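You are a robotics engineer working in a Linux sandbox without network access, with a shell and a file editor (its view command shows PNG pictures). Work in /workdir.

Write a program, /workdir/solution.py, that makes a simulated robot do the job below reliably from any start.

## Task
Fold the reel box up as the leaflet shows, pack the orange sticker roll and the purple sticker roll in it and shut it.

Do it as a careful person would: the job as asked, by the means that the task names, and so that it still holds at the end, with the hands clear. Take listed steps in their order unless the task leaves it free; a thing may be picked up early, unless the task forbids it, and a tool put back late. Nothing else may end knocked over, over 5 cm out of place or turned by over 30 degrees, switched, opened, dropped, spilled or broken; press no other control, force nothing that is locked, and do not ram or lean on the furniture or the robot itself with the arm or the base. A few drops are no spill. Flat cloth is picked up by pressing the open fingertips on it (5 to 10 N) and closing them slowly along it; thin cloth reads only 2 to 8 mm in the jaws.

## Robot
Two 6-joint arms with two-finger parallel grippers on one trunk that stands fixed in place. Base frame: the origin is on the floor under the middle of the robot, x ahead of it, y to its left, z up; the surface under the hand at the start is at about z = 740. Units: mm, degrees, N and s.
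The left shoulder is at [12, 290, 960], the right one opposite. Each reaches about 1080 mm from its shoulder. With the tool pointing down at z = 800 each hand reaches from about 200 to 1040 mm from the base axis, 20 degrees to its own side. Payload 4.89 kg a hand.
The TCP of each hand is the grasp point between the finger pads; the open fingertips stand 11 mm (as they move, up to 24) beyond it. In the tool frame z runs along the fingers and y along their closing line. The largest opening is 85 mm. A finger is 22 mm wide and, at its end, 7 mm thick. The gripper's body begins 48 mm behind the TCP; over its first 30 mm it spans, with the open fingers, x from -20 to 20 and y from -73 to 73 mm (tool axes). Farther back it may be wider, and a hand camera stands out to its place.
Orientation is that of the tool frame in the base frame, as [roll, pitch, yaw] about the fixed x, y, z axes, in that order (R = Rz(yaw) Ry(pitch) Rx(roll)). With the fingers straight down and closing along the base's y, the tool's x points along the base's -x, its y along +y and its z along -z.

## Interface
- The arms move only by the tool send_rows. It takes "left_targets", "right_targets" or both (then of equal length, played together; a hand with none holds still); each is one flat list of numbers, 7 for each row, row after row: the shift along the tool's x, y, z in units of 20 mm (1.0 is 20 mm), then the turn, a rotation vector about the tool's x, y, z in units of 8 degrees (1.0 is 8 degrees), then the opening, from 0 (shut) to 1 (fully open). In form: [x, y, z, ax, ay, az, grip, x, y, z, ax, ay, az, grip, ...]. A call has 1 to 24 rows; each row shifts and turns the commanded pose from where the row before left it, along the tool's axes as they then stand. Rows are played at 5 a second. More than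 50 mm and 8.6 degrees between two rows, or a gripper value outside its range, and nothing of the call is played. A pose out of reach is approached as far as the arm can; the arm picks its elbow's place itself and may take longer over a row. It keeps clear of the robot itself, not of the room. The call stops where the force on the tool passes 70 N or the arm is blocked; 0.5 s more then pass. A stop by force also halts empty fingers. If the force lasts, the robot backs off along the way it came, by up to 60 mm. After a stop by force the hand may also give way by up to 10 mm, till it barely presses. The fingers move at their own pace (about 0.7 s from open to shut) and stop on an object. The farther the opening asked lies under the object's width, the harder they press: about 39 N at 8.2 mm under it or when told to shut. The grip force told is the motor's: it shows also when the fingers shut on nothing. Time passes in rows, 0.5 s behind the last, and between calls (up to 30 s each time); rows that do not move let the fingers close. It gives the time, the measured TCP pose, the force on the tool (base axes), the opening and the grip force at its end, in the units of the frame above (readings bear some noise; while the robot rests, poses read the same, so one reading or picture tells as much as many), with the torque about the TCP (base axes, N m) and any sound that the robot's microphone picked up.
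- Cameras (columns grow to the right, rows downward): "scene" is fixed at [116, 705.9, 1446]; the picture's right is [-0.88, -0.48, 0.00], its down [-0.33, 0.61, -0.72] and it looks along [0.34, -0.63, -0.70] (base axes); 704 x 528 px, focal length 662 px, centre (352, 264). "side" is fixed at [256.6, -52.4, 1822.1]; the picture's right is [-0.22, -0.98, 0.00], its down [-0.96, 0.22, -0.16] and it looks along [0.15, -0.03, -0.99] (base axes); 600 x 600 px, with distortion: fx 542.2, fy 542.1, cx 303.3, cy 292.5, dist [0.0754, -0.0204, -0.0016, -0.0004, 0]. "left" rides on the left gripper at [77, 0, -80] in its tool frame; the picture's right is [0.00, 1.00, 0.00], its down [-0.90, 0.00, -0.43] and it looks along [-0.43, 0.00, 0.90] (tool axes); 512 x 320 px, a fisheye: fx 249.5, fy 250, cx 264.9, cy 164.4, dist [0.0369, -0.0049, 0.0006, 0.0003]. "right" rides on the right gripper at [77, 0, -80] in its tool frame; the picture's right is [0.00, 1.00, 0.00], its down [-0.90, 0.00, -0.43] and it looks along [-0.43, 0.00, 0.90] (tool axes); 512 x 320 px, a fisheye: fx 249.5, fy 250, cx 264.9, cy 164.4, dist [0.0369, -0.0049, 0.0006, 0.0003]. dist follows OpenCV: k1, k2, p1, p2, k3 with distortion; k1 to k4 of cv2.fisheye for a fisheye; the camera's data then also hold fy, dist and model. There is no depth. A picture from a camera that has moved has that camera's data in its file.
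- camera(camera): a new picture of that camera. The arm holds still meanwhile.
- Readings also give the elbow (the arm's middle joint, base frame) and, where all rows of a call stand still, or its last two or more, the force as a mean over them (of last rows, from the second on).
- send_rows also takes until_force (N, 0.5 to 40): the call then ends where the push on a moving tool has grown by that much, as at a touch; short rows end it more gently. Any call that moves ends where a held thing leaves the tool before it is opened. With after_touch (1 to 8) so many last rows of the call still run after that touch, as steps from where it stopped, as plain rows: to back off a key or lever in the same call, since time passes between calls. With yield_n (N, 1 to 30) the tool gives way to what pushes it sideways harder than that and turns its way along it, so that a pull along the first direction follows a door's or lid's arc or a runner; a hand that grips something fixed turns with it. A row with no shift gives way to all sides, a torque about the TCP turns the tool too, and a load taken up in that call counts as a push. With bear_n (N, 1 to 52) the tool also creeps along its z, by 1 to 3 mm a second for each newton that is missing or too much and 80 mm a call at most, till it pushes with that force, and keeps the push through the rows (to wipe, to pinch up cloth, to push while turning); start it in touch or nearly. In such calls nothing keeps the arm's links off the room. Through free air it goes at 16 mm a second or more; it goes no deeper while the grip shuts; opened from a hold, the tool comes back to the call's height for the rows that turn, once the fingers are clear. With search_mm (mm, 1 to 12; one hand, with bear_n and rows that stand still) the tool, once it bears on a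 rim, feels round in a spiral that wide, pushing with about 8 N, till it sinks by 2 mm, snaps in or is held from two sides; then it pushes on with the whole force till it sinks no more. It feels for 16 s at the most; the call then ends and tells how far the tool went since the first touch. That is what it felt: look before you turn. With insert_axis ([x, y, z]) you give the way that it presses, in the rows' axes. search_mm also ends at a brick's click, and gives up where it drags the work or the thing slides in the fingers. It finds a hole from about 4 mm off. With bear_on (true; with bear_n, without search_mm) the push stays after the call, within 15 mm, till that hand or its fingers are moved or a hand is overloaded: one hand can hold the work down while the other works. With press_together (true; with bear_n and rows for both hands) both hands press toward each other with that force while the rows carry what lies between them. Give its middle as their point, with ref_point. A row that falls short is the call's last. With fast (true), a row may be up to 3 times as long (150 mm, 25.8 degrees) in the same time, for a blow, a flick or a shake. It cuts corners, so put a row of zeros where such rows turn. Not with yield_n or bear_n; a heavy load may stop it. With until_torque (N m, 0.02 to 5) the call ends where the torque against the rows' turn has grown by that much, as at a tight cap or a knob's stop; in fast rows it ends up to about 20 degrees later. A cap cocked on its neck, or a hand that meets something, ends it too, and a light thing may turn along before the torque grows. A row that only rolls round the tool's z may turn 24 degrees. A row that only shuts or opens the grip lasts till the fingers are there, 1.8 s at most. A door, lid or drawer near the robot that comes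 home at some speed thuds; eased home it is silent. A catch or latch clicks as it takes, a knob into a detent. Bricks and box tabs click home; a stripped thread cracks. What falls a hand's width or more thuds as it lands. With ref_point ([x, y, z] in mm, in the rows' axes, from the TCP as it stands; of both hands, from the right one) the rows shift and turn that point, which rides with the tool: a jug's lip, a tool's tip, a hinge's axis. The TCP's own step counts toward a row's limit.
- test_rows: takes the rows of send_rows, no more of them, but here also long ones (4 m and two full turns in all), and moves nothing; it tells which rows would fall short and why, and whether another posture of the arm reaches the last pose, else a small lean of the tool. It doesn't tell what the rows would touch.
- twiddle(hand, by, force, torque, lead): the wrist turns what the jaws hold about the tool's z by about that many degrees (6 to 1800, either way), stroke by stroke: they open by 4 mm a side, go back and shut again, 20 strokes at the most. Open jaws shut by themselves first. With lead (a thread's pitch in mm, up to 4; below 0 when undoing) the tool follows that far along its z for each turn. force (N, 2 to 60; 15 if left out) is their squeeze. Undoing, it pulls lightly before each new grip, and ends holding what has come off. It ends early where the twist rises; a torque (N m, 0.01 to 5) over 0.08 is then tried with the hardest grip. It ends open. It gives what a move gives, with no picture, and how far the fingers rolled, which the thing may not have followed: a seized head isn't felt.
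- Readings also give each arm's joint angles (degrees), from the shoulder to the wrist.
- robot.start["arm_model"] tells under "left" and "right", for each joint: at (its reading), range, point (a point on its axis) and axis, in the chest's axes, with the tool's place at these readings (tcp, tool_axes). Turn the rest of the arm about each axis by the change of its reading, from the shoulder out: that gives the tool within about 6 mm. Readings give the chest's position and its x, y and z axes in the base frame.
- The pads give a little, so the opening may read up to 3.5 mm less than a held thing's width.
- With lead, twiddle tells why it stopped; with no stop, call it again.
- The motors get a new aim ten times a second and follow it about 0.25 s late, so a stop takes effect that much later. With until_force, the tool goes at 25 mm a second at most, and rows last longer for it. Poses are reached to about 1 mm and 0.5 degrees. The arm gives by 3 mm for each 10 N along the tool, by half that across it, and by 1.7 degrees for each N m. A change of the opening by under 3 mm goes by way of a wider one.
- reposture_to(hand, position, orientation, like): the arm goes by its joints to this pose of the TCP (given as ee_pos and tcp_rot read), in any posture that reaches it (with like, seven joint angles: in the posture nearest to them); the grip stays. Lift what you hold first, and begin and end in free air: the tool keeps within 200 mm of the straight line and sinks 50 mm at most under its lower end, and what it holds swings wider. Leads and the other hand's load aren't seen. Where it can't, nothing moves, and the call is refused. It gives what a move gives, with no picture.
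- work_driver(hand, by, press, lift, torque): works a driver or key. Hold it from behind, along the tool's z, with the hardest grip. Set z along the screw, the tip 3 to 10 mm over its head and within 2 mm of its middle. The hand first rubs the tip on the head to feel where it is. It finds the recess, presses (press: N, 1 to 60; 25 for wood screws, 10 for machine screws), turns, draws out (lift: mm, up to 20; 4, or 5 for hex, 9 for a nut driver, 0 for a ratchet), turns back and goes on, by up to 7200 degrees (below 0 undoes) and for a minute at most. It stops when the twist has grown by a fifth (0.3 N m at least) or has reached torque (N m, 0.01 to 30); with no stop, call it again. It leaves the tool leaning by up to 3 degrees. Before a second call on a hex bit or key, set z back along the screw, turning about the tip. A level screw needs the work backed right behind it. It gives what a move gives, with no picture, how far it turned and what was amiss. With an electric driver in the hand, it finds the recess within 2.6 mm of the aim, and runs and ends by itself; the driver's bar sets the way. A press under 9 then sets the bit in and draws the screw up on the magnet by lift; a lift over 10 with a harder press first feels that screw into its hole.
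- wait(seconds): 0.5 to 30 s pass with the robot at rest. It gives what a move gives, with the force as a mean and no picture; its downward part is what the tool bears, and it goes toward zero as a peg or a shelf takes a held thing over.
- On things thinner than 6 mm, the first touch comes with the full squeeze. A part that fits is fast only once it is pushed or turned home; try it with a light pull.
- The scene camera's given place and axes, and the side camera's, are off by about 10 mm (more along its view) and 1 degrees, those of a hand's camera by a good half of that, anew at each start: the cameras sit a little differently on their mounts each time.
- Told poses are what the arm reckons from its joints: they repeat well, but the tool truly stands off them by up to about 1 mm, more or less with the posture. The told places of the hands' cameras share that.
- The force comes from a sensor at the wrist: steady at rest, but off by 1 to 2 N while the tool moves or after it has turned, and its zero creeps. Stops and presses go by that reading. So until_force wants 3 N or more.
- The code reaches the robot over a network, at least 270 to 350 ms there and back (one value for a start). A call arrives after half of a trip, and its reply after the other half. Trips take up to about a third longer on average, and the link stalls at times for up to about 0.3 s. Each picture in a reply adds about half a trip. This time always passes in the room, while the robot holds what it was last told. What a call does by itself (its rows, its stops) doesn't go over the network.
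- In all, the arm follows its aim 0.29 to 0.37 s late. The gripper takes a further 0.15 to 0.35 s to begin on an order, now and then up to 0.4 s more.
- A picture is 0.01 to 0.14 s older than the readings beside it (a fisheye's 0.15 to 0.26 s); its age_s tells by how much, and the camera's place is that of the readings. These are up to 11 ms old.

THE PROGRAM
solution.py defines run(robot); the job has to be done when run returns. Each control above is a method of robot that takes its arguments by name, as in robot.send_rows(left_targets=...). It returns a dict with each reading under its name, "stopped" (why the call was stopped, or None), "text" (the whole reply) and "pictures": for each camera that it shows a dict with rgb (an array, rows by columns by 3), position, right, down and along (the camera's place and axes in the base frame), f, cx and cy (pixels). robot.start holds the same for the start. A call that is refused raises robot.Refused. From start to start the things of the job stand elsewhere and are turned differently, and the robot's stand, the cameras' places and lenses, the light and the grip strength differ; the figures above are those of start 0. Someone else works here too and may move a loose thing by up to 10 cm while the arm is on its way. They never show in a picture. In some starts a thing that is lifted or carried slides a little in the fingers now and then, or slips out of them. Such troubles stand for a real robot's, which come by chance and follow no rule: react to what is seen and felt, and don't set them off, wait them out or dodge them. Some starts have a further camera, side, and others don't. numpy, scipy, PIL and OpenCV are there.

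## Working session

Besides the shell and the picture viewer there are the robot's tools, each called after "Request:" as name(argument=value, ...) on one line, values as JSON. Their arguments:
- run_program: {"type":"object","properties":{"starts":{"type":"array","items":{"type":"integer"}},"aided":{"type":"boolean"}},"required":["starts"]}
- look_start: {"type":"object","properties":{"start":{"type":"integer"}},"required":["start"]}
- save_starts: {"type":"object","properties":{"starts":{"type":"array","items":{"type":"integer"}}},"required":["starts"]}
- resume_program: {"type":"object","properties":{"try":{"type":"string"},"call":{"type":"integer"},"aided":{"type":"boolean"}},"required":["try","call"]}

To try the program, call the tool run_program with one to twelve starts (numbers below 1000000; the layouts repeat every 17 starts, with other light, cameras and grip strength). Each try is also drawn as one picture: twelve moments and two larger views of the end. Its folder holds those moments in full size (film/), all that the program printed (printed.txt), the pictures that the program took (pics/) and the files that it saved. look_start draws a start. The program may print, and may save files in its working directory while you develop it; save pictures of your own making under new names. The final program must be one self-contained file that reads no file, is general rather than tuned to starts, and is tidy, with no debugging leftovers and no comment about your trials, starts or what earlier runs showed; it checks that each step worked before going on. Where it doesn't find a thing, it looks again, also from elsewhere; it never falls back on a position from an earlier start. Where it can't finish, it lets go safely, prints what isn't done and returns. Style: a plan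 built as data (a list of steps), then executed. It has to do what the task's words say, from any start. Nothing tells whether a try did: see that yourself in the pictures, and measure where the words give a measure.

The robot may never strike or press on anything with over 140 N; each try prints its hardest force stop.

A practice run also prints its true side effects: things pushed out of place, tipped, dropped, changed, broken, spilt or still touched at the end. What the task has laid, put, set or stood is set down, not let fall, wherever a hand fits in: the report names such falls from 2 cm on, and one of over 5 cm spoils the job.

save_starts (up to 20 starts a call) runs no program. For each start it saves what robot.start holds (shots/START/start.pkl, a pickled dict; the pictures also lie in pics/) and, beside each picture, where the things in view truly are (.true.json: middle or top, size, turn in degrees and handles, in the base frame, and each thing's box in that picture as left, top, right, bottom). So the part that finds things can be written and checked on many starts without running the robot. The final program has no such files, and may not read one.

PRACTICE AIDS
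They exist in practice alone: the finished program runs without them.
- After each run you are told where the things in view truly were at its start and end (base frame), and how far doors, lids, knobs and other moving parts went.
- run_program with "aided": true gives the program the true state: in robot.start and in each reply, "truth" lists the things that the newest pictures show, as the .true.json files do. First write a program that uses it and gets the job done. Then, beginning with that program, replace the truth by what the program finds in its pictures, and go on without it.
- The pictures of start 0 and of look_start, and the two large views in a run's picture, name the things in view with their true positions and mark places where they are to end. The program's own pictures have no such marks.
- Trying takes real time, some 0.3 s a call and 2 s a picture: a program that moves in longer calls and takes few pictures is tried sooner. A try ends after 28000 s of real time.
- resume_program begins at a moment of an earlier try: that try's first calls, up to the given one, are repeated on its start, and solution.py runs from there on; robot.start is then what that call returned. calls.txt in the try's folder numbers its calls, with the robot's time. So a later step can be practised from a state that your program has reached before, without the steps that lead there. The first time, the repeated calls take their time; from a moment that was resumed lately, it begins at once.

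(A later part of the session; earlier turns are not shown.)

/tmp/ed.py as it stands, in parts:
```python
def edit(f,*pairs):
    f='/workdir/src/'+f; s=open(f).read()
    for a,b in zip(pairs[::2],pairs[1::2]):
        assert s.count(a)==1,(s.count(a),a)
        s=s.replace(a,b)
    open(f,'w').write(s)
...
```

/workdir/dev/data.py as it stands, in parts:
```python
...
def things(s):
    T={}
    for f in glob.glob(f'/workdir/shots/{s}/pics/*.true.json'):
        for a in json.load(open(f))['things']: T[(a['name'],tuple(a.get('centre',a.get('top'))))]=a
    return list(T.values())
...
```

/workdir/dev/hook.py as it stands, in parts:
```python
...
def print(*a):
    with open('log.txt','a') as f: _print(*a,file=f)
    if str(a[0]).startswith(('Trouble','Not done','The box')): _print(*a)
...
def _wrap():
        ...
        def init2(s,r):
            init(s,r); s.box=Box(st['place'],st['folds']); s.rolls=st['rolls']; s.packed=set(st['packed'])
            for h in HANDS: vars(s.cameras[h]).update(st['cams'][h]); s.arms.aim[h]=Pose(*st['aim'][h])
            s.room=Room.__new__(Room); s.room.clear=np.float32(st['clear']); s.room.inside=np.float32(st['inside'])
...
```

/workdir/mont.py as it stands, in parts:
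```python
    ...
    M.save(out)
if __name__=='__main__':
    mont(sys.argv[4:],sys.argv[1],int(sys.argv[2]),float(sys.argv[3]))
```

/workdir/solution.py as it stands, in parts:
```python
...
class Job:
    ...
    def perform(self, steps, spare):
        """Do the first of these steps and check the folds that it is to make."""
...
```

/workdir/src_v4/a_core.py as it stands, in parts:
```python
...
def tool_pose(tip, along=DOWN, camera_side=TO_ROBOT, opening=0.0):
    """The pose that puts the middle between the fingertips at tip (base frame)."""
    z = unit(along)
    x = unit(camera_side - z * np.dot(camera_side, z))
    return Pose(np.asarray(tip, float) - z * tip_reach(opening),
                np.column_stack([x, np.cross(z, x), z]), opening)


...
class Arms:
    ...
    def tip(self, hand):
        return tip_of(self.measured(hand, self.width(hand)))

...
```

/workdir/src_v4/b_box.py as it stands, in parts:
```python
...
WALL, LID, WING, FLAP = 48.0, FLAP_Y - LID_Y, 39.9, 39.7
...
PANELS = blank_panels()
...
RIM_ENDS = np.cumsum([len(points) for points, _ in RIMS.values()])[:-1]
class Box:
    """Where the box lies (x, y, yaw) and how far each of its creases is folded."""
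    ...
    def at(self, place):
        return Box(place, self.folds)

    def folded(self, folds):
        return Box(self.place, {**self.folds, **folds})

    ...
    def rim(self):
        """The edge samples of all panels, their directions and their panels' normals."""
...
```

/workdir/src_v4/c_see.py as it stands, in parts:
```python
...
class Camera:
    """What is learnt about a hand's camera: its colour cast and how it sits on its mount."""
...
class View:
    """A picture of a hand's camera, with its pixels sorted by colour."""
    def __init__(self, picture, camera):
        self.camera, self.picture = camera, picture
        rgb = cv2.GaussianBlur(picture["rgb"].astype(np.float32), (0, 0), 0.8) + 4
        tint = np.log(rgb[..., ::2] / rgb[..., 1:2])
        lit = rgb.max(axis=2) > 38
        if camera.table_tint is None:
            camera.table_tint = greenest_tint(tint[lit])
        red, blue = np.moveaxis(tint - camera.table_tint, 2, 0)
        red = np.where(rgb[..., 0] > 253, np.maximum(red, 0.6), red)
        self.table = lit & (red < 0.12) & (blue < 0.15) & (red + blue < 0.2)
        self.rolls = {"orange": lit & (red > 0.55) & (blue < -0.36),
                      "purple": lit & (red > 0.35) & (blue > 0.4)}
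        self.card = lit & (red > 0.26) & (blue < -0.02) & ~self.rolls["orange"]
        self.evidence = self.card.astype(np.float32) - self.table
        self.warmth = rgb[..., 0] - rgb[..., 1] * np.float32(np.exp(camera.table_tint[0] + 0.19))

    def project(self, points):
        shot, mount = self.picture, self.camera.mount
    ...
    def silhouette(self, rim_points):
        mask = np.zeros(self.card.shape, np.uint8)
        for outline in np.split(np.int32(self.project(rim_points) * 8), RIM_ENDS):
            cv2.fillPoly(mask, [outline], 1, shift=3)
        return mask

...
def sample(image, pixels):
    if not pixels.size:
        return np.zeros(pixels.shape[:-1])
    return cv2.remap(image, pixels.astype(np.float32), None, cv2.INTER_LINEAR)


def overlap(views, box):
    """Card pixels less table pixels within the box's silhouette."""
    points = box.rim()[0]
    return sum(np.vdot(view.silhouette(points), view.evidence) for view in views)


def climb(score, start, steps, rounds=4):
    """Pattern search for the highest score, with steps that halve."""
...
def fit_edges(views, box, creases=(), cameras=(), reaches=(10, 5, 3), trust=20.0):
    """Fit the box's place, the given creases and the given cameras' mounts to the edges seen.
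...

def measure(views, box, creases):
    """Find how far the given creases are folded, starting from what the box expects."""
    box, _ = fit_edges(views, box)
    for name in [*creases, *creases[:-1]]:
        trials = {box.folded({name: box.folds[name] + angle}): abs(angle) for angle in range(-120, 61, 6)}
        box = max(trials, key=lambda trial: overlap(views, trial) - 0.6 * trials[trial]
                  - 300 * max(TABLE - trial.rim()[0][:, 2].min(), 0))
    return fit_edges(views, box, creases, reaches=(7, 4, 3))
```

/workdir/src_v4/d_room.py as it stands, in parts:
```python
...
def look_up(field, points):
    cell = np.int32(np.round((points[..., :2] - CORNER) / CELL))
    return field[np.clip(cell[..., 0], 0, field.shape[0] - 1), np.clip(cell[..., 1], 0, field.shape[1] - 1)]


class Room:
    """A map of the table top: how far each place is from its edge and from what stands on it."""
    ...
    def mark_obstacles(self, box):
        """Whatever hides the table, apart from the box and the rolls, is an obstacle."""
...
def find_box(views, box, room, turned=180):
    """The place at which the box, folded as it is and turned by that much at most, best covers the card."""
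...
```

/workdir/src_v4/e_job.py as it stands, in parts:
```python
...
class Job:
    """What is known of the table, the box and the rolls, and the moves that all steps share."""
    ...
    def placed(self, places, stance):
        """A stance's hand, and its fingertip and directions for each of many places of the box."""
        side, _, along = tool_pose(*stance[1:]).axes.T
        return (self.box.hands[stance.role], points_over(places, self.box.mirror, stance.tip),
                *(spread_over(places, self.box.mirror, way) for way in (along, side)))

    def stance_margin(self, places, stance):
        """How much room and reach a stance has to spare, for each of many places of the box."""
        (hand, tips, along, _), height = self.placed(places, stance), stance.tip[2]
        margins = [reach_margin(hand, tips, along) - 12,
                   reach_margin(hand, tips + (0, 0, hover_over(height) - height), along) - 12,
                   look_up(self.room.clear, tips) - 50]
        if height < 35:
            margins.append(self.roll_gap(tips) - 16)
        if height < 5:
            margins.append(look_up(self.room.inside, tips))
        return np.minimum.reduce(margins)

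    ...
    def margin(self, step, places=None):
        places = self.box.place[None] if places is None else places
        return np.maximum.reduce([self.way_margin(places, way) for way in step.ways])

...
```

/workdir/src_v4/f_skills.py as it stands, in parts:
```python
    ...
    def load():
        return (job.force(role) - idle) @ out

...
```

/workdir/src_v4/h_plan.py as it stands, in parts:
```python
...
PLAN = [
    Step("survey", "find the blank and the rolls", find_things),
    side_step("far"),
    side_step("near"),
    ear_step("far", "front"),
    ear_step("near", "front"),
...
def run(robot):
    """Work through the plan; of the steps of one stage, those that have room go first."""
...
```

```bash
cd /workdir && cat > /tmp/off.py <<'E'
import sys,glob,json,os,types
import numpy as np
from PIL import Image
def load_src(d='src'):
    m=types.ModuleType('S'); exec(compile(''.join(open(f).read() for f in sorted(glob.glob(f'/workdir/{d}/*.py'))),'S','exec'),m.__dict__); return m
def pic(f):
    p=json.load(open(f[:-4]+'.json')); p['rgb']=np.array(Image.open(f).convert('RGB')); return p
def pics(run):
    return [f for f in sorted(glob.glob(f'/workdir/runs/{run}/pics/*.png')) if not os.path.basename(f).startswith('000') and '.true' not in f]
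def hand(f): return 'left' if 'left' in os.path.basename(f) else 'right'
def calibrate(S,run):
    fs=pics(run); cams={h:S.Camera() for h in S.HANDS}
    V=lambda f:S.View(pic(f),cams[hand(f)])
    views=[V(f) for f in fs[:4]]
    room=S.Room(views); box,_=S.fit_edges(views,S.find_box(views,S.Box((0,0,0)),room),reaches=(14,10))
    views+=[V(f) for f in fs[4:10]]
    box,q=S.fit_edges(views,box,(),list(cams.values()),(14,10,6,3,3))
    room=S.Room(views); room.mark_obstacles(box)
    return cams,box,room,q,V
E
cat > /tmp/t1.py <<'E'
import sys; sys.path.insert(0,'/tmp')
from off import *
S=load_src(); np.set_printoptions(precision=1,suppress=True)
cams,box,room,q,V=calibrate(S,'079_start206'); print(box.place,q)
R='/workdir/runs/079_start206/pics/'
F={'far side':91,'near side':91,'far front ear':90,'near front ear':90,'far back ear':90,'near back ear':90,'front wall':89.5,'wall top':88,'inner wall':92,'back wall':38,'far wing':93,'near wing':93}
import cv2
out=[]
for a,b in (('335','336'),('359','360'),('382','383')):
    views=[V(R+a+'_left.png'),V(R+b+'_right.png')]
    bx=S.Box((584,103,22),F)
    bx=bx.at(S.climb(lambda p:S.overlap(views,bx.at(p)),bx.place,(32,32,8),rounds=5)[0])
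    bx,q=S.measure(views,bx,['near wing','back wall','lid']); print(bx.place,q,{k:round(bx.folds[k]) for k in ('near wing','back wall','lid')})
    print([int(S.overlap(views,bx.folded({'near wing':w}))) for w in range(60,130,6)])
    row=[]
    for v in views:
        im=np.zeros((320,512,3),np.uint8); im[v.card]=(60,140,200); im[v.table]=(60,160,60)
        for o in np.split(np.int32(v.project(bx.rim()[0])),S.RIM_ENDS): cv2.polylines(im,[o],True,(255,255,255))
        row.append(im)
    out.append(np.hstack(row))
cv2.imwrite('/tmp/m1.png',np.vstack(out))
E
python3 /tmp/t1.py
```

```text
[644.4 143.2  30. ] 0.9967213114754099
[579.4 107.5  22.8] 0.9832214765100671 {'near wing': 93, 'back wall': 33, 'lid': 7}
[40076, 40086, 40095, 40104, 40119, 40127, 40113, 39930, 39714, 39536, 39520, 39520]
[580.9 106.6  23. ] 0.9804560260586319 {'near wing': 93, 'back wall': 31, 'lid': 8}
[40307, 40314, 40322, 40329, 40343, 40351, 40345, 40159, 39948, 39787, 39784, 39784]
[581.1 104.7  22.9] 0.9836065573770492 {'near wing': 93, 'back wall': 30, 'lid': 8}
[40207, 40214, 40219, 40227, 40236, 40243, 40249, 40102, 39883, 39746, 39746, 39746]
```

View /tmp/m1.png

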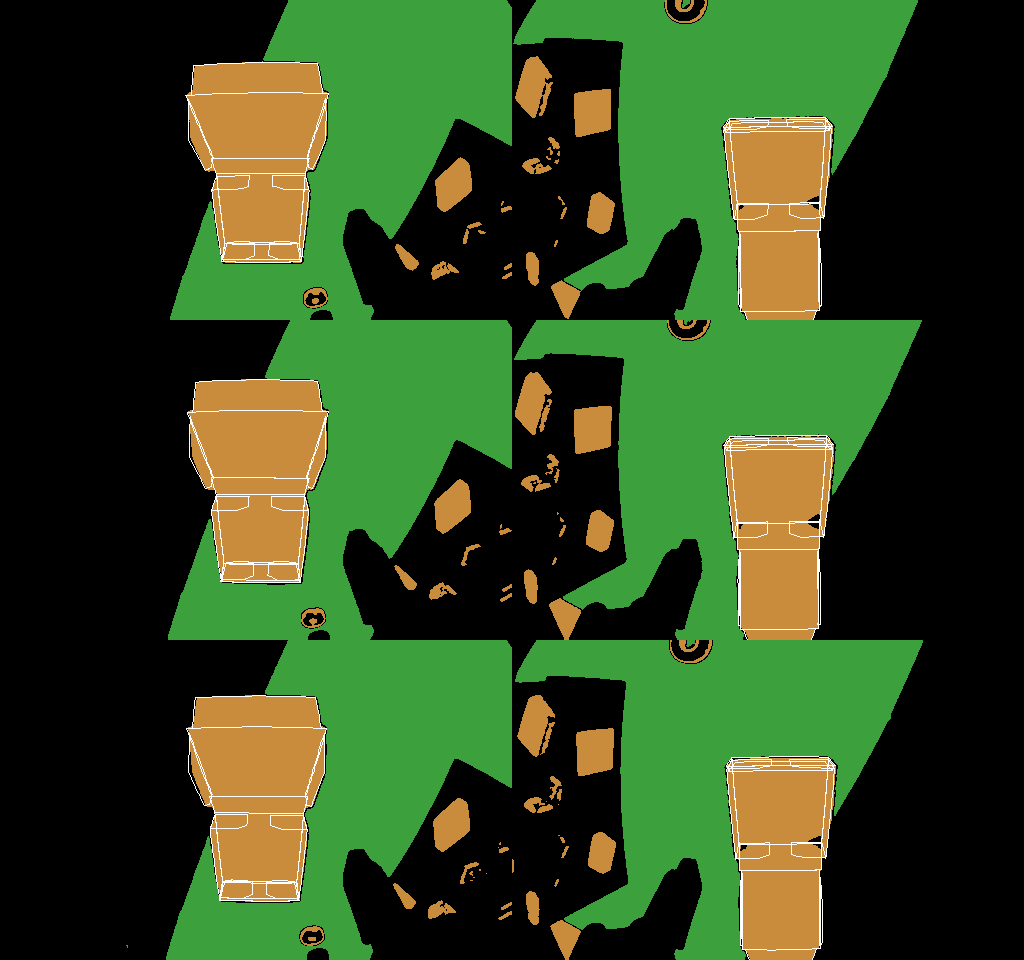

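```bash
cd /workdir && cat > /tmp/replay.py <<'E'
# record the inputs of every measure() call of a run, by replaying its pictures
import sys,pickle; sys.path.insert(0,'/tmp')
from off import *
def record(run,src='src_v4'):
    S=load_src(src); fs=pics(run); rec=[]; st={'i':0}
    class A:
        aim={h:S.tool_pose((500,0,1200)) for h in S.HANDS}; clicked=True
        def __init__(s,r): pass
        def picture(s,c):
            f=fs[st['i']]; st['i']+=1
            if hand(f)!=c: raise RuntimeError('out of step at '+f)
            p=pic(f); p['file']=f; return p
        def move(s,*a,**k): return False
        def travel(s,*a): return True
        def holds(s,h): return False
    S.Arms=A; m=S.measure; job=S.Job(None)
    def m2(v,b,c):
        r=m(v,b,c); rec.append(dict(files=[x.picture['file'] for x in v],place=b.place,folds=b.folds,creases=c,out=(r[0].place,r[0].folds,r[1]))); return r
    S.measure=m2; S.Job=lambda r:job
    def pack(j,*c): st['i']=len(fs)-3
    S.PLAN[:]=[s if s.stage=='survey' else s._replace(act=pack) if s.act is S.pack else s._replace(act=lambda *a:None) for s in S.PLAN]
    class R: Refused=KeyError
    S.print=lambda *a: print(run,*a) if not a[0].startswith('Done') else None
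    try: S.run(R)
    except Exception as e: print(run,'stopped',repr(e))
    pickle.dump(dict(rec=rec,cams={h:vars(c) for h,c in job.cameras.items()}),open(f'/tmp/rec_{run}.pkl','wb'))
if __name__=='__main__':
    from multiprocessing import Pool
    with Pool(2) as p: p.map(record,[os.path.basename(d) for d in sorted(glob.glob(f'/workdir/runs/{sys.argv[1]}*'))],1)
E
export OMP_NUM_THREADS=1 OPENBLAS_NUM_THREADS=1; time python3 /tmp/replay.py 079
```

```text
079_start205 The box is folded, packed and shut.
079_start206 Trouble with 'fold in the near wing': the near wing stands at 81 degrees
079_start206 Trouble with 'fold in the near wing': the near wing stands at 81 degrees
079_start206 The box is folded, packed and shut.
079_start209 The box is folded, packed and shut.
079_start210 The box is folded, packed and shut.
079_start213 The box is folded, packed and shut.
079_start215 The box is folded, packed and shut.
079_start204 The box is folded, packed and shut.
079_start207 The box is folded, packed and shut.
079_start208 The box is folded, packed and shut.
079_start211 The box is folded, packed and shut.
079_start212 The box is folded, packed and shut.
079_start216 The box is folded, packed and shut.
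real	1m34.815s
user	2m51.720s
sys	0m11.373s
```

```bash
cd /workdir && cat /tmp/ed.py && python3 - <<'E'
import sys; sys.path.insert(0,'/tmp')
from ed import *
edit('c_see.py',"""        self.evidence = self.card.astype(np.float32) - self.table
""","""        self.evidence = np.float32(np.select([self.card, self.table, lit], [1, -1, -0.3]))
""",'''"""Card pixels less table pixels within the box's silhouette."""''','''"""Card pixels within the box's silhouette, less those of the table and, more weakly, of other things."""''')
E
cat > /tmp/cmp.py <<'E'
import sys,pickle; sys.path.insert(0,'/tmp')
from off import *
np.set_printoptions(precision=1,suppress=True)
def one(f):
    S=load_src(); d=pickle.load(open(f,'rb')); cams={h:S.Camera() for h in S.HANDS}; out=[]; n=0
    for h in cams: vars(cams[h]).update(d['cams'][h])
    for r in d['rec']:
        v=[S.View(pic(x),cams[hand(x)]) for x in r['files']]
        b,q=S.measure(v,S.Box(r['place'],r['folds']),r['creases']); p0,f0,q0=r['out']; n+=1
        dif={k:(round(f0[k]),round(b.folds[k])) for k in r['creases'] if abs(f0[k]-b.folds[k])>2}
        if dif or np.abs(b.place-p0).max()>.5 or abs(q-q0)>.02 or q<.9: out.append(f"  {os.path.basename(r['files'][0])} {b.place-p0} q {q0:.2f}->{q:.2f} {dif}")
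    return f'{f} {n}\n'+'\n'.join(out)
if __name__=='__main__':
    from multiprocessing import Pool
    with Pool(2) as p: print('\n'.join(p.map(one,sorted(glob.glob(f'/tmp/rec_{sys.argv[1]}*.pkl')),1)))
E
export OMP_NUM_THREADS=1 OPENBLAS_NUM_THREADS=1; time python3 /tmp/cmp.py 079
```

```text
def edit(f,*pairs):
    f='/workdir/src/'+f; s=open(f).read()
    for a,b in zip(pairs[::2],pairs[1::2]):
        assert s.count(a)==1,(s.count(a),a)
        s=s.replace(a,b)
    open(f,'w').write(s)
def section(f,start,end,new):
    f='/workdir/src/'+f; s=open(f).read(); a=s.index(start); b=s.index(end,a) if end else len(s)
    open(f,'w').write(s[:a]+new+s[b:])
/tmp/rec_079_start204.pkl 19
  228_left.png [0. 0. 0.] q 0.98->0.99 {'wall top': (29, 32), 'inner wall': (12, 9)}
/tmp/rec_079_start205.pkl 18

/tmp/rec_079_start206.pkl 24
  220_left.png [0. 0. 0.] q 0.77->0.77 {}
  220_left.png [-0. -0. -0.] q 0.77->0.77 {}
  234_left.png [0. 0. 0.] q 0.84->0.84 {}
  335_left.png [0. 0. 0.] q 0.98->0.98 {'near wing': (81, 93)}
  339_left.png [ 0. -0.  0.] q 0.98->0.98 {'near wing': (81, 93)}
  359_left.png [-0. -0. -0.] q 0.98->0.98 {'near wing': (81, 87)}
  363_left.png [-0. -0.  0.] q 0.98->0.98 {'near wing': (87, 93)}
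  382_left.png [-0.  0.  0.] q 0.98->0.98 {'near wing': (93, 99)}
/tmp/rec_079_start207.pkl 18

/tmp/rec_079_start208.pkl 19

/tmp/rec_079_start209.pkl 18

/tmp/rec_079_start210.pkl 18

/tmp/rec_079_start211.pkl 17

/tmp/rec_079_start212.pkl 19

/tmp/rec_079_start213.pkl 18

/tmp/rec_079_start215.pkl 19

/tmp/rec_079_start216.pkl 18
  170_left.png [-0. -0. -0.] q 0.99->0.99 {'far back ear': (85, 87)}
real	0m33.093s
user	1m3.869s
sys	0m0.250s
```

```bash
cd /workdir && cat > /tmp/show.py <<'E'
import sys,pickle,cv2; sys.path.insert(0,'/tmp')
from off import *
np.set_printoptions(precision=1,suppress=True)
S=load_src(); d=pickle.load(open(f'/tmp/rec_{sys.argv[1]}.pkl','rb')); cams={h:S.Camera() for h in S.HANDS}
for h in cams: vars(cams[h]).update(d['cams'][h])
out=[]
for n in sys.argv[2:]:
    r=[r for r in d['rec'] if os.path.basename(r['files'][0]).startswith(n)][0]
    v=[S.View(pic(x),cams[hand(x)]) for x in r['files']]; b=S.Box(*r['out'][:2]); print(n,b.place,r['creases'],{k:round(a) for k,a in b.folds.items()},r['out'][2])
    row=[]
    for w in v:
        P=w.project(b.rim()[0]); c=np.int32((P.min(0)+P.max(0))/2); x0,y0=np.clip(c-(128,128),0,(256,64))
        im=cv2.resize(w.picture['rgb'][y0:y0+256,x0:x0+256,::-1],None,fx=2.5,fy=2.5)
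        for o in np.split(np.int32((P-(x0,y0)+.5)*2.5),S.RIM_ENDS): cv2.polylines(im,[o],True,(255,255,255))
        row.append(im)
    out.append(np.hstack(row))
cv2.imwrite('/tmp/m1.png',np.vstack(out))
E
python3 /tmp/show.py 079_start206 220 234
```

```text
220 [574.9 104.2  19.6] ['front wall'] {'base': 0, 'front wall': 23, 'wall top': 0, 'inner wall': 0, 'back wall': 0, 'lid': 0, 'flap': 0, 'far side': 93, 'far front ear': 92, 'far back ear': 89, 'far wing': 0, 'near side': 93, 'near front ear': 91, 'near back ear': 88, 'near wing': 0} 0.7703488372093024
234 [575.7 104.3  19.6] ['front wall', 'wall top', 'inner wall'] {'base': 0, 'front wall': 50, 'wall top': 30, 'inner wall': 15, 'back wall': 0, 'lid': 0, 'flap': 0, 'far side': 93, 'far front ear': 92, 'far back ear': 89, 'far wing': 0, 'near side': 93, 'near front ear': 91, 'near back ear': 88, 'near wing': 0} 0.923728813559322
```

View /tmp/m1.png

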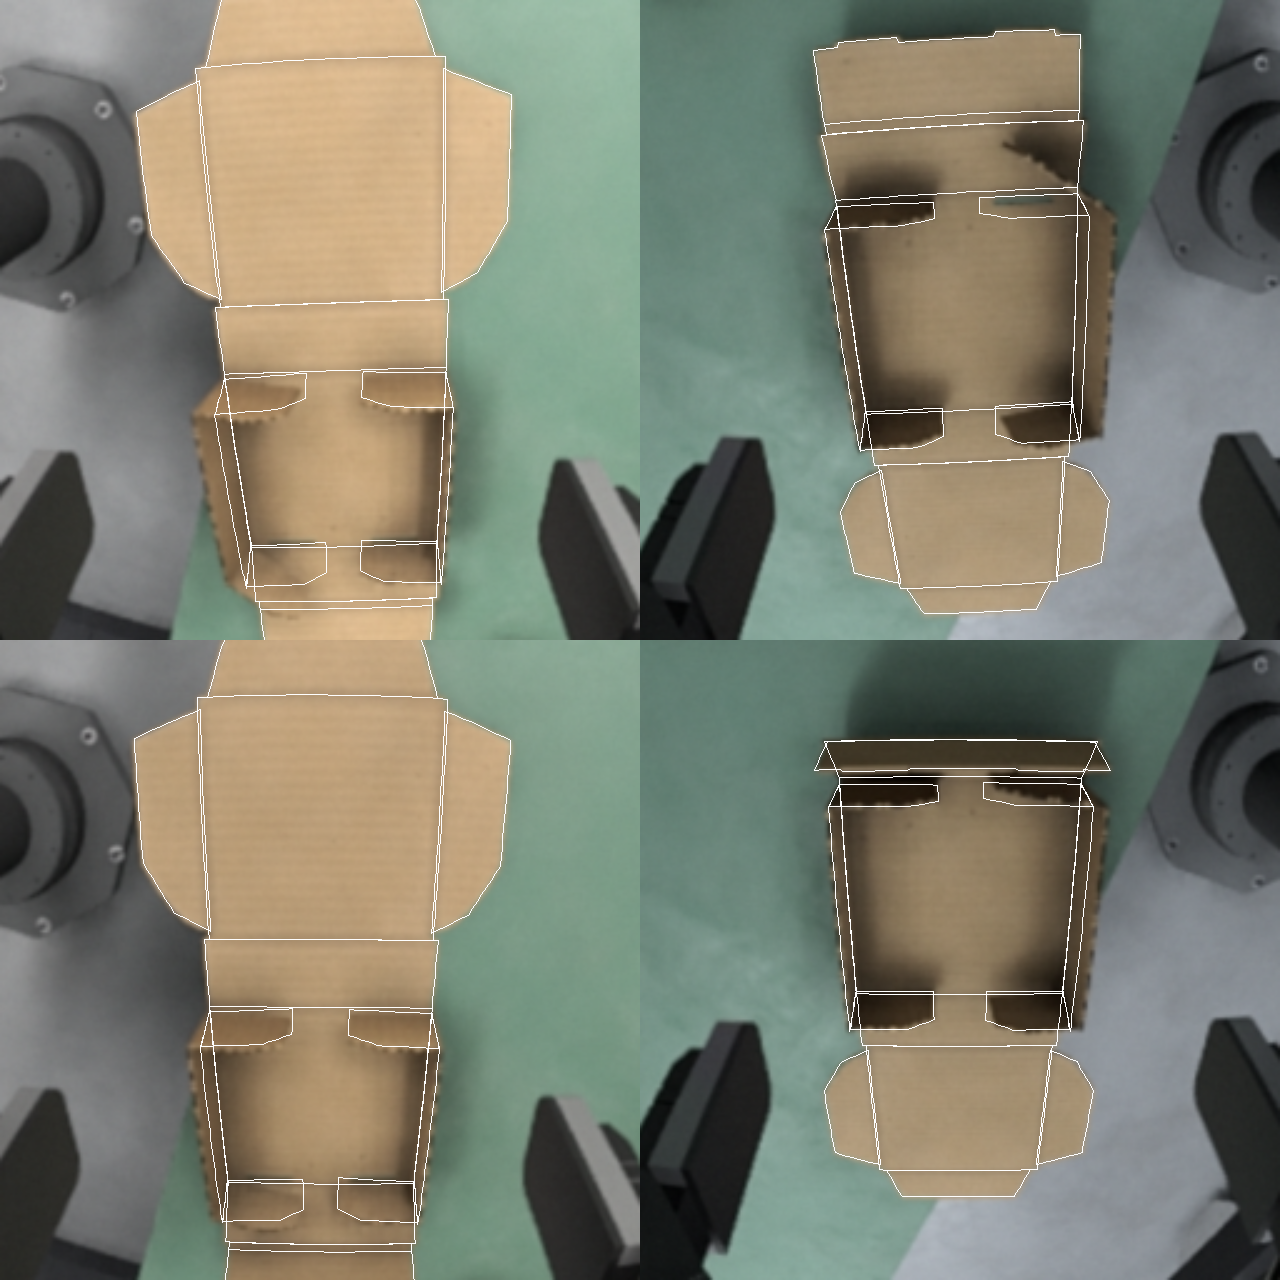

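```bash
cd /workdir && python3 - <<'E'
import pickle,os
d=pickle.load(open('/tmp/rec_079_start206.pkl','rb'))
for r in d['rec'][:14]: print(os.path.basename(r['files'][0]),r['out'][0].round(),{k:round(r['out'][1][k]) for k in r['creases']},round(r['out'][2],2))
E
python3 /tmp/show.py 079_start206 091 108 ; cp /tmp/m1.png /tmp/m2.png
```

```text
058_left.png [645. 143.  30.] {'far side': 96, 'far front ear': -42, 'far back ear': -42} 0.99
091_left.png [647. 145.  29.] {'near side': 95, 'near front ear': -41, 'near back ear': -42} 0.99
108_left.png [633. 162.  27.] {'near front ear': 91, 'near side': 92} 0.99
124_left.png [633. 162.  27.] {'far back ear': 89, 'far side': 87} 0.99
139_left.png [633. 162.  27.] {'near back ear': 88, 'near side': 86} 0.99
156_left.png [572. 103.  17.] {} 0.98
171_left.png [572. 103.  17.] {'far front ear': 92, 'far side': 86} 0.98
184_left.png [572. 103.  17.] {'far side': 93} 0.98
196_left.png [572. 103.  17.] {'near side': 93} 0.98
220_left.png [575. 104.  20.] {'front wall': 23} 0.77
220_left.png [575. 104.  20.] {'front wall': 23} 0.77
234_left.png [576. 104.  20.] {'front wall': 50, 'wall top': 30, 'inner wall': 15} 0.92
234_left.png [576. 104.  20.] {'front wall': 71, 'wall top': -4, 'inner wall': -6} 0.84
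254_left.png [577. 105.  20.] {'front wall': 88, 'wall top': 90, 'inner wall': 90} 0.98
091 [647.3 145.4  29.5] ['near side', 'near front ear', 'near back ear'] {'base': 0, 'front wall': 0, 'wall top': 0, 'inner wall': 0, 'back wall': 0, 'lid': 0, 'flap': 0, 'far side': 96, 'far front ear': -42, 'far back ear': -42, 'far wing': 0, 'near side': 95, 'near front ear': -41, 'near back ear': -42, 'near wing': 0} 0.9886877828054299
108 [633.1 162.4  27. ] ['near front ear', 'near side'] {'base': 0, 'front wall': 0, 'wall top': 0, 'inner wall': 0, 'back wall': 0, 'lid': 0, 'flap': 0, 'far side': 96, 'far front ear': -42, 'far back ear': -42, 'far wing': 0, 'near side': 92, 'near front ear': 91, 'near back ear': -42, 'near wing': 0} 0.9878048780487805
```

View /tmp/m2.png

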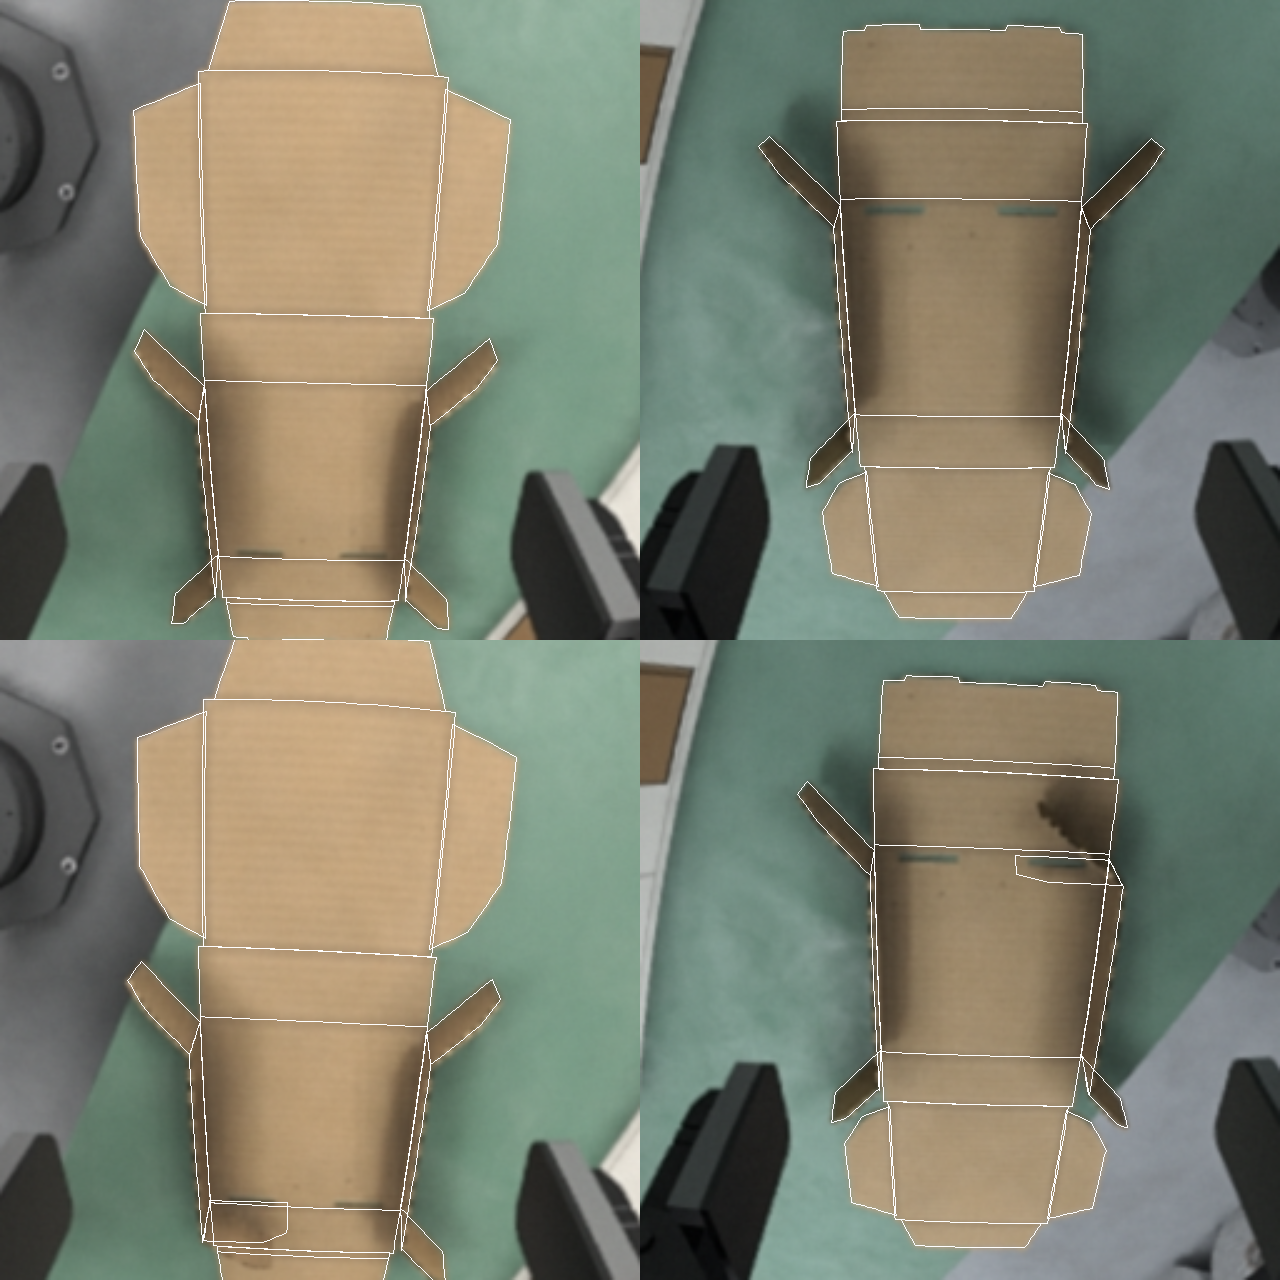

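```bash
cd /workdir && cat > /tmp/t2.py <<'E'
import sys,pickle,cv2; sys.path.insert(0,'/tmp')
from off import *
np.set_printoptions(precision=1,suppress=True,linewidth=220)
S=load_src()
def edge_strength(view):
    g=np.log(cv2.GaussianBlur(view.picture['rgb'].astype(np.float32).mean(2),(0,0),0.7)+8)
    return np.hypot(cv2.Sobel(g,-1,1,0),cv2.Sobel(g,-1,0,1))
names=list(S.PANELS)
for f in sorted(glob.glob('/tmp/rec_079*.pkl')):
    d=pickle.load(open(f,'rb')); cams={h:S.Camera() for h in S.HANDS}
    for h in cams: vars(cams[h]).update(d['cams'][h])
    print(f[-7:-4],' '.join(f"{''.join(w[0] for w in r['creases'][0].split()) if r['creases'] else '-'}:{np.linalg.norm((r['out'][0]-r['place'])*(1,1,2)):.0f}" for r in d['rec']))
    o=[]
    for r in d['rec']:
        if r['creases'] and 'ear' in r['creases'][0]:
            n=r['creases'][0]; b=S.Box(*r['out'][:2]); v=[S.View(pic(x),cams[hand(x)]) for x in r['files']]; E=[edge_strength(w) for w in v]
            A=np.arange(10,141,2); sc=[]
            for a in A:
                p=np.split(b.folded({n:a}).rim()[0],S.RIM_ENDS)[names.index(n)]; p=p[(p[:,2]>S.TABLE+30)][5:]
                sc.append(sum(S.sample(e,w.project(p)[None]).mean() for e,w in zip(E,v)))
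            sc=np.array(sc); k=sc.argmax(); o.append(f"{A[k]}({sc[k]:.2f}/{sc[np.abs(A-A[k])>16].max():.2f})")
    print('     ears',*o)
E
python3 /tmp/t2.py
```

```text
204 fs:0 -:1 ns:3 ffe:0 nfe:2 fbe:0 nbe:0 fs:0 ns:0 fw:6 fw:0 fw:1 bw:7 bw:1 nw:1 -:1 fw:2 f:1 bw:2
     ears 10(nan/nan) 90(2.52/0.73) 92(2.92/0.97) 94(4.87/1.23) 94(5.23/1.57) 10(nan/nan) 96(4.26/2.37)
205 fs:1 -:1 ns:3 ffe:0 nfe:2 fbe:0 nbe:0 fs:0 ns:0 fw:7 fw:1 fw:1 bw:8 bw:1 fw:3 nw:3 f:2 bw:1
     ears 10(nan/nan) 90(1.98/0.76) 92(1.79/0.83) 94(3.09/1.00) 94(3.07/1.21) 10(nan/nan) 96(2.32/1.35)
206 fs:1 ns:3 nfe:23 fbe:1 nbe:0 -:2 ffe:0 fs:0 ns:0 fw:6 fw:6 fw:1 fw:1 fw:1 bw:6 bw:2 fw:2 nw:2 nw:0 nw:2 nw:0 nw:2 f:1 bw:3
     ears 10(nan/nan) 54(1.84/0.60) 94(3.00/1.08) 94(3.12/0.92) 90(2.17/0.68) 10(nan/nan) 94(1.65/0.77) 94(1.68/0.85) 94(1.61/0.77) 96(1.77/0.89) 96(1.87/0.95)
207 fs:1 ns:2 ffe:0 nfe:1 fbe:0 nbe:0 fs:0 ns:1 fw:6 fw:1 fw:1 bw:8 bw:2 nw:5 -:1 fw:2 f:1 bw:4
     ears 10(nan/nan) 92(1.81/0.60) 90(1.51/0.74) 94(2.69/0.91) 94(3.01/1.12) 10(nan/nan) 98(2.90/1.58)
208 fs:1 ns:1 fbe:1 nbe:1 -:1 ffe:1 nfe:7 fs:1 ns:0 fw:6 fw:1 fw:2 bw:9 -:1 bw:2 fw:2 nw:1 f:1 bw:4
     ears 10(nan/nan) 94(2.44/0.66) 94(3.41/0.96) 92(2.36/0.62) 96(2.61/0.79) 10(nan/nan) 98(2.46/1.31)
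209 fs:0 ns:2 ffe:1 nfe:2 fbe:0 nbe:0 fs:0 ns:0 fw:7 fw:1 fw:2 bw:9 -:2 bw:1 fw:1 nw:1 f:1 bw:3
     ears 10(nan/nan) 90(1.60/0.56) 92(1.46/0.81) 94(2.07/0.72) 94(2.68/1.09) 10(nan/nan) 96(2.17/1.20)
210 fs:1 ns:3 ffe:1 nfe:2 nbe:0 -:0 fbe:0 fs:0 ns:0 fw:8 fw:1 fw:2 bw:9 bw:1 fw:5 nw:4 f:1 bw:3
     ears 10(nan/nan) 92(2.24/0.68) 94(2.46/1.95) 92(1.96/1.07) 88(1.68/0.60) 10(nan/nan) 98(2.07/1.29)
211 fs:0 ns:3 ffe:0 nfe:1 fbe:0 nbe:0 fs:1 ns:0 fw:5 fw:0 fw:1 bw:7 bw:2 fw:1 nw:1 f:1 bw:3
     ears 10(nan/nan) 90(1.79/0.58) 92(1.76/0.73) 92(2.71/0.75) 94(3.07/1.05) 10(nan/nan) 96(2.02/1.03)
212 fs:1 -:0 ns:2 ffe:0 nfe:1 fbe:0 nbe:0 fs:0 ns:0 fw:5 fw:1 fw:2 bw:9 bw:2 nw:1 -:1 fw:1 f:1 bw:2
     ears 10(nan/nan) 90(1.71/0.64) 92(1.36/0.73) 92(2.67/1.02) 94(3.03/1.02) 10(nan/nan) 98(2.53/1.35)
213 fs:1 ns:2 fbe:0 -:1 nbe:1 ffe:0 nfe:4 fs:0 ns:0 fw:7 fw:1 fw:1 bw:6 bw:2 fw:1 nw:1 f:1 bw:3
     ears 10(nan/nan) 92(3.41/0.97) 92(3.22/0.97) 90(2.22/0.77) 94(2.43/0.78) 10(nan/nan) 96(1.76/0.95)
215 ns:2 -:1 fs:1 ffe:0 nfe:1 fbe:0 nbe:2 fs:0 ns:0 fw:5 fw:1 fw:2 bw:7 -:2 bw:2 fw:1 nw:3 f:1 bw:4
     ears 10(nan/nan) 90(1.64/0.50) 92(1.59/0.81) 92(2.98/0.94) 94(3.13/1.22) 10(nan/nan) 98(2.44/1.32)
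216 fs:0 ns:3 ffe:0 nfe:1 nbe:0 -:1 fbe:0 fs:0 ns:0 fw:5 fw:0 fw:2 bw:6 bw:1 fw:3 nw:4 f:1 bw:2
     ears 10(nan/nan) 92(1.57/0.55) 90(1.54/0.83) 92(3.09/1.25) 92(3.14/1.06) 10(nan/nan) 96(1.81/0.97)/tmp/t2.py:20: RuntimeWarning: Mean of empty slice.
  sc.append(sum(S.sample(e,w.project(p)[None]).mean() for e,w in zip(E,v)))
numpy/_core/_methods.py:144: RuntimeWarning: invalid value encountered in scalar divide
  ret = ret.dtype.type(ret / rcount)
```

```bash
cd /workdir && python3 - <<'E'
import sys; sys.path.insert(0,'/tmp')
from ed import *
edit('c_see.py',
"""        self.warmth = rgb[..., 0] - rgb[..., 1] * np.float32(np.exp(camera.table_tint[0] + 0.19))
""","""        self.warmth = rgb[..., 0] - rgb[..., 1] * np.float32(np.exp(camera.table_tint[0] + 0.19))
        self.contrast = np.hypot(*np.gradient(np.log(rgb.mean(axis=2) + 4)))
""",
'''def measure(views, box, creases):
''','''def ear_angle(views, box, name):
    """How far an ear that shows against card alone is folded, by the contrast along its upper edge."""
    def contrast(angle):
        points = np.split(box.folded({name: angle}).rim()[0], RIM_ENDS)[list(PANELS).index(name)]
        upper = points[None, points[:, 2] > points[:, 2].max() - WALL / 3]
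        return sum(sample(view.contrast, view.project(upper)).mean() for view in views)

    return max(range(10, 141, 2), key=contrast)


def measure(views, box, creases):
''',
"""    return fit_edges(views, box, creases, reaches=(7, 4, 3))
""","""    box, agreement = fit_edges(views, box, creases, reaches=(7, 4, 3))
    ears = [name for name in creases if name.endswith(" ear") and box.folds[name] > 10]
    return box.folded({name: ear_angle(views, box, name) for name in ears}), agreement
""")
edit('e_job.py',
"(hand, tips, along, _), height = self.placed(places, stance), stance.tip[2]","(hand, tips, along, side), height = self.placed(places, stance), stance.tip[2]",
"""            margins.append(look_up(self.room.inside, tips))
""","""            margins += [look_up(self.room.inside, tips + np.cross(along, side) * stance.opening * half)
                        for half in (-0.5, 0.5)]
""")
E
export OMP_NUM_THREADS=1 OPENBLAS_NUM_THREADS=1; sed -i 's/abs(f0\[k\]-b.folds\[k\])>2/abs(f0[k]-b.folds[k])>5/' /tmp/cmp.py; time python3 /tmp/cmp.py 079
cat > /tmp/t3.py <<'E'
import sys,pickle; sys.path.insert(0,'/tmp')
from off import *
np.set_printoptions(precision=0,suppress=True,linewidth=220)
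def one(f):
    run=f[9:-4]; o=[]
    d=pickle.load(open(f,'rb'))
    for src in ('src_v4','src'):
        S=load_src(src); cams,box,room,q,V=calibrate(S,run); S.Arms=lambda r:None
        j=S.Job(None); j.room=room; r=[r for r in d['rec'] if r['creases'] and r['creases'][0].endswith(' ear')][0]
        j.box=S.Box(r['place'],r['folds']); o.append(np.array([j.margin(s)[0] for s in S.PLAN[3:9]]))
    return f'{run} {o[0]} {o[1]}'
if __name__=='__main__':
    from multiprocessing import Pool
    with Pool(2) as p: print('\n'.join(p.map(one,sorted(glob.glob('/tmp/rec_079*.pkl')),1)))
E
python3 /tmp/t3.py
```

```text
/tmp/rec_079_start204.pkl 19
  152_left.png [-0. -0.  0.] q 0.98->0.98 {'far back ear': (85, 94)}
  166_left.png [-0. -0. -0.] q 0.99->0.99 {'near back ear': (87, 94)}
/tmp/rec_079_start205.pkl 18
  155_left.png [ 0. -0. -0.] q 0.99->0.99 {'far back ear': (87, 94)}
/tmp/rec_079_start206.pkl 24
  108_left.png [ 0. -0.  0.] q 0.99->0.99 {'near front ear': (91, 54)}
  124_left.png [ 0. -0.  0.] q 0.99->0.99 {'far back ear': (89, 94)}
  139_left.png [ 0. -0.  0.] q 0.99->0.99 {'near back ear': (88, 94)}
  220_left.png [0. 0. 0.] q 0.77->0.77 {}
  220_left.png [-0. -0. -0.] q 0.77->0.77 {}
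  234_left.png [0. 0. 0.] q 0.84->0.84 {}
  335_left.png [0. 0. 0.] q 0.98->0.98 {'near wing': (81, 93)}
  339_left.png [ 0. -0.  0.] q 0.98->0.98 {'near wing': (81, 93)}
  359_left.png [-0. -0. -0.] q 0.98->0.98 {'near wing': (81, 87)}
  363_left.png [-0. -0.  0.] q 0.98->0.98 {'near wing': (87, 93)}
  382_left.png [-0.  0.  0.] q 0.98->0.98 {'near wing': (93, 99)}
/tmp/rec_079_start207.pkl 18
  151_left.png [-0.  0. -0.] q 0.99->0.99 {'near back ear': (86, 94)}
/tmp/rec_079_start208.pkl 19
  121_left.png [-0.  0. -0.] q 0.99->0.99 {'near back ear': (86, 94)}
  169_left.png [ 0. -0.  0.] q 0.99->0.99 {'near front ear': (87, 96)}
/tmp/rec_079_start209.pkl 18
  153_left.png [-0. -0.  0.] q 0.99->0.99 {'near back ear': (85, 94)}
/tmp/rec_079_start210.pkl 18

/tmp/rec_079_start211.pkl 17
  156_left.png [ 0.  0. -0.] q 0.99->0.99 {'near back ear': (88, 94)}
/tmp/rec_079_start212.pkl 19
  171_left.png [-0. -0. -0.] q 0.99->0.99 {'near back ear': (87, 94)}
/tmp/rec_079_start213.pkl 18
  106_left.png [-0.  0.  0.] q 0.99->0.99 {'far back ear': (87, 92)}
  139_left.png [ 0. -0.  0.] q 0.99->0.99 {'near back ear': (88, 94)}
  169_left.png [-0. -0. -0.] q 0.99->0.99 {'near front ear': (89, 94)}
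/tmp/rec_079_start215.pkl 19
  154_left.png [-0. -0. -0.] q 0.99->0.99 {'far back ear': (85, 92)}
  169_left.png [ 0. -0.  0.] q 0.99->0.99 {'near back ear': (87, 94)}
/tmp/rec_079_start216.pkl 18
  138_left.png [-0.  0. -0.] q 0.99->0.99 {'near back ear': (85, 92)}
  170_left.png [-0. -0. -0.] q 0.99->0.99 {'far back ear': (85, 94)}
079_start204 [62. 32.  9. 17. 10. 69.] [62. 32.  9. 17. 10. 69.]
079_start205 [ 49.  49.  64.  29.  55. 111.] [ 49.  49.  64.  29.  55. 111.]
079_start206 [-16.  60.  94. 114.  66.  90.] [-16.  24.  94. 114.  66.  90.]
079_start207 [ 61. 131.  83.  33.  82.  93.] [ 61. 131.  83.  33.  82.  93.]
079_start208 [-40. -40.  15. 126.  52. 102.] [-40. -40.  15.  84.  52.  84.]
079_start209 [ 66.  66.  54. 164.  75. 125.] [ 66.  66.  54. 124.  75. 124.]
079_start210 [ 64. 146. -12. 178.  65. 146.] [ 64. 146. -12. 178.  65. 146.]
079_start211 [ 53.  53. 138.  65. 125. 117.] [ 53.  53. 138.  65. 125. 117.]
079_start212 [ 77. 129.  27.  23.  65.  95.] [ 77. 129.  27.  23.  65.  95.]
079_start213 [-53. -53.  97. -16. 125.  93.] [-53. -53.  97. -16. 125.  93.]
079_start215 [113.   8.   7.   6.  48.  60.] [113.   8.   7.   6.  48.  57.]
079_start216 [ 51.  69. -24.  35.  22.  80.] [ 51.  69. -24.  35.  22.  80.]
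real	0m36.352s
user	1m10.205s
sys	0m0.271s
```

```bash
cd /workdir && cat dev/verbose.py dev/split.py dev/once.py; cat vl.sh
```

```text
_move=Arms.move; _jinit=Job.__init__
def _jinit2(s,r): _jinit(s,r); _S['job']=s
Job.__init__=_jinit2
def _move2(s,paths,*a,**k):
    try: return _move(s,paths,*a,**k)
    finally:
        b=_S['job'].box
        if min(s.tip(h)[2] for h in paths)<TABLE+VH:
            T=s.robot.T; cur={''.join(w[0] for w in n.split()):round(v['now']) for n,v in T.items() if 'now' in v}
            if 'reel box' in T: cur['box']=tuple(round(v) for v in T['reel box']['centre'][:2])
            ch=' '.join(f'{n}={v}' for n,v in cur.items() if _S.get('a',{}).get(n,0)!=v); _S['a']=cur
            print('    ',s.robot.n,*[f"{h[0]} {b.local(s.tip(h))} e{(s.measured(h,0).place-s.aim[h].place)@b.axes} F{(s.force(h)@b.axes).round()} w{s.width(h):.0f}" for h in paths],ch)
Arms.move=_move2; VH=230

_jm=Job.move
def _jm2(s,step=40,swing=8,**paths):
    if len(paths)==1:
        (r,p),=paths.items()
        for q in p: _jm(s,step,swing,**{r:[q]})
    else: _jm(s,step,swing,**paths)
Job.move=_jm2
ATTEMPTS=1

ATTEMPTS=1
#!/bin/bash
# compact verbose log: drop the given hand's columns and repeated lines
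cut -c1-230 runs/$1*/log.txt | sed -E "s/ $2 \[[^]]*\] e\[[^]]*\] F\[[^]]*\] w[0-9]+//" | awk '{k=$0; sub(/^ *[0-9]+ /,"",k); if (k!=p) print; p=k}'
```

```bash
cd /workdir && cp /tmp/off.py /tmp/replay.py /tmp/show.py /tmp/cmp.py /tmp/ed.py dev/ && cat > dev/mkstate.py <<'E'
# mkstate.py RUN [src]: state files for resuming a run of the final build, by replaying its pictures
import sys,pickle; sys.path.insert(0,'/workdir/dev')
from off import *
run=sys.argv[1]; S=types.ModuleType('S'); exec(open(f'/workdir/runs/{run}/solution.py').read(),S.__dict__)
fs=pics(run); st={'i':0}
calls=[int(l.split()[0]) for l in open(f'/workdir/runs/{run}/calls.txt') if 'camera' in l]
class A:
    aim={h:S.tool_pose((500,0,1200)) for h in S.HANDS}; clicked=True
    def __init__(s,r): pass
    def picture(s,c):
        f=fs[st['i']]; st['i']+=1
        if hand(f)!=c: raise RuntimeError('out of step at '+f)
        return pic(f)
    def move(s,*a,**k): return False
    def travel(s,*a): return True
    def holds(s,h): return False
S.Arms=A; perform=S.Job.perform
def p2(s,steps,*a):
    if st['i']:
        n=calls[st['i']-1]; print(n,os.path.basename(fs[st['i']-1]),steps[0].name)
        pickle.dump(dict(todo=[x.name for x in steps],place=s.box.place,folds=s.box.folds,rolls=s.rolls,packed=s.packed,cams={h:vars(c) for h,c in s.cameras.items()},clear=np.uint8(np.minimum(s.room.clear,250)),inside=np.int8(np.clip(s.room.inside,-120,120))),open(f'/workdir/runs/{run}/state_{n}.pkl','wb'))
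    if steps[0].stage=='orange': sys.exit()
    perform(s,steps,*a)
S.Job.perform=p2
S.PLAN[:]=[s if s.stage=='survey' else s._replace(act=lambda *a:None) for s in S.PLAN]
class R: Refused=KeyError
S.print=lambda *a:None
S.run(R)
E
sed -i "s/vars(s.cameras\[h\]).update(st\['cams'\]\[h\]); s.arms.aim\[h\]=Pose(\*st\['aim'\]\[h\])/vars(s.cameras[h]).update(st['cams'][h]); s.arms.aim[h]=Pose(*st['aim'][h]) if 'aim' in st else s.arms.aim[h]/" dev/hook.py
python3 dev/mkstate.py 079_start206
```

```text
21 026_right.png fold up the far side
46 059_right.png fold up the near side
71 092_right.png fold in the near front ear
85 109_right.png fold in the far back ear
98 125_right.png fold in the near back ear
111 140_right.png fold in the far front ear
139 172_right.png set the far side upright
150 185_right.png set the near side upright
161 197_right.png lift the front wall off the table
183 221_right.png fold up the front wall
196 235_right.png roll the inner wall over and click its tabs in
214 255_right.png lift the back wall off the table
235 278_right.png stand the back wall up
253 297_right.png fold in the far wing
271 317_right.png fold in the near wing
293 340_right.png fold in the near wing
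315 364_right.png fold in the near wing
333 383_right.png fold in the flap
350 401_right.png pack the orange roll
```

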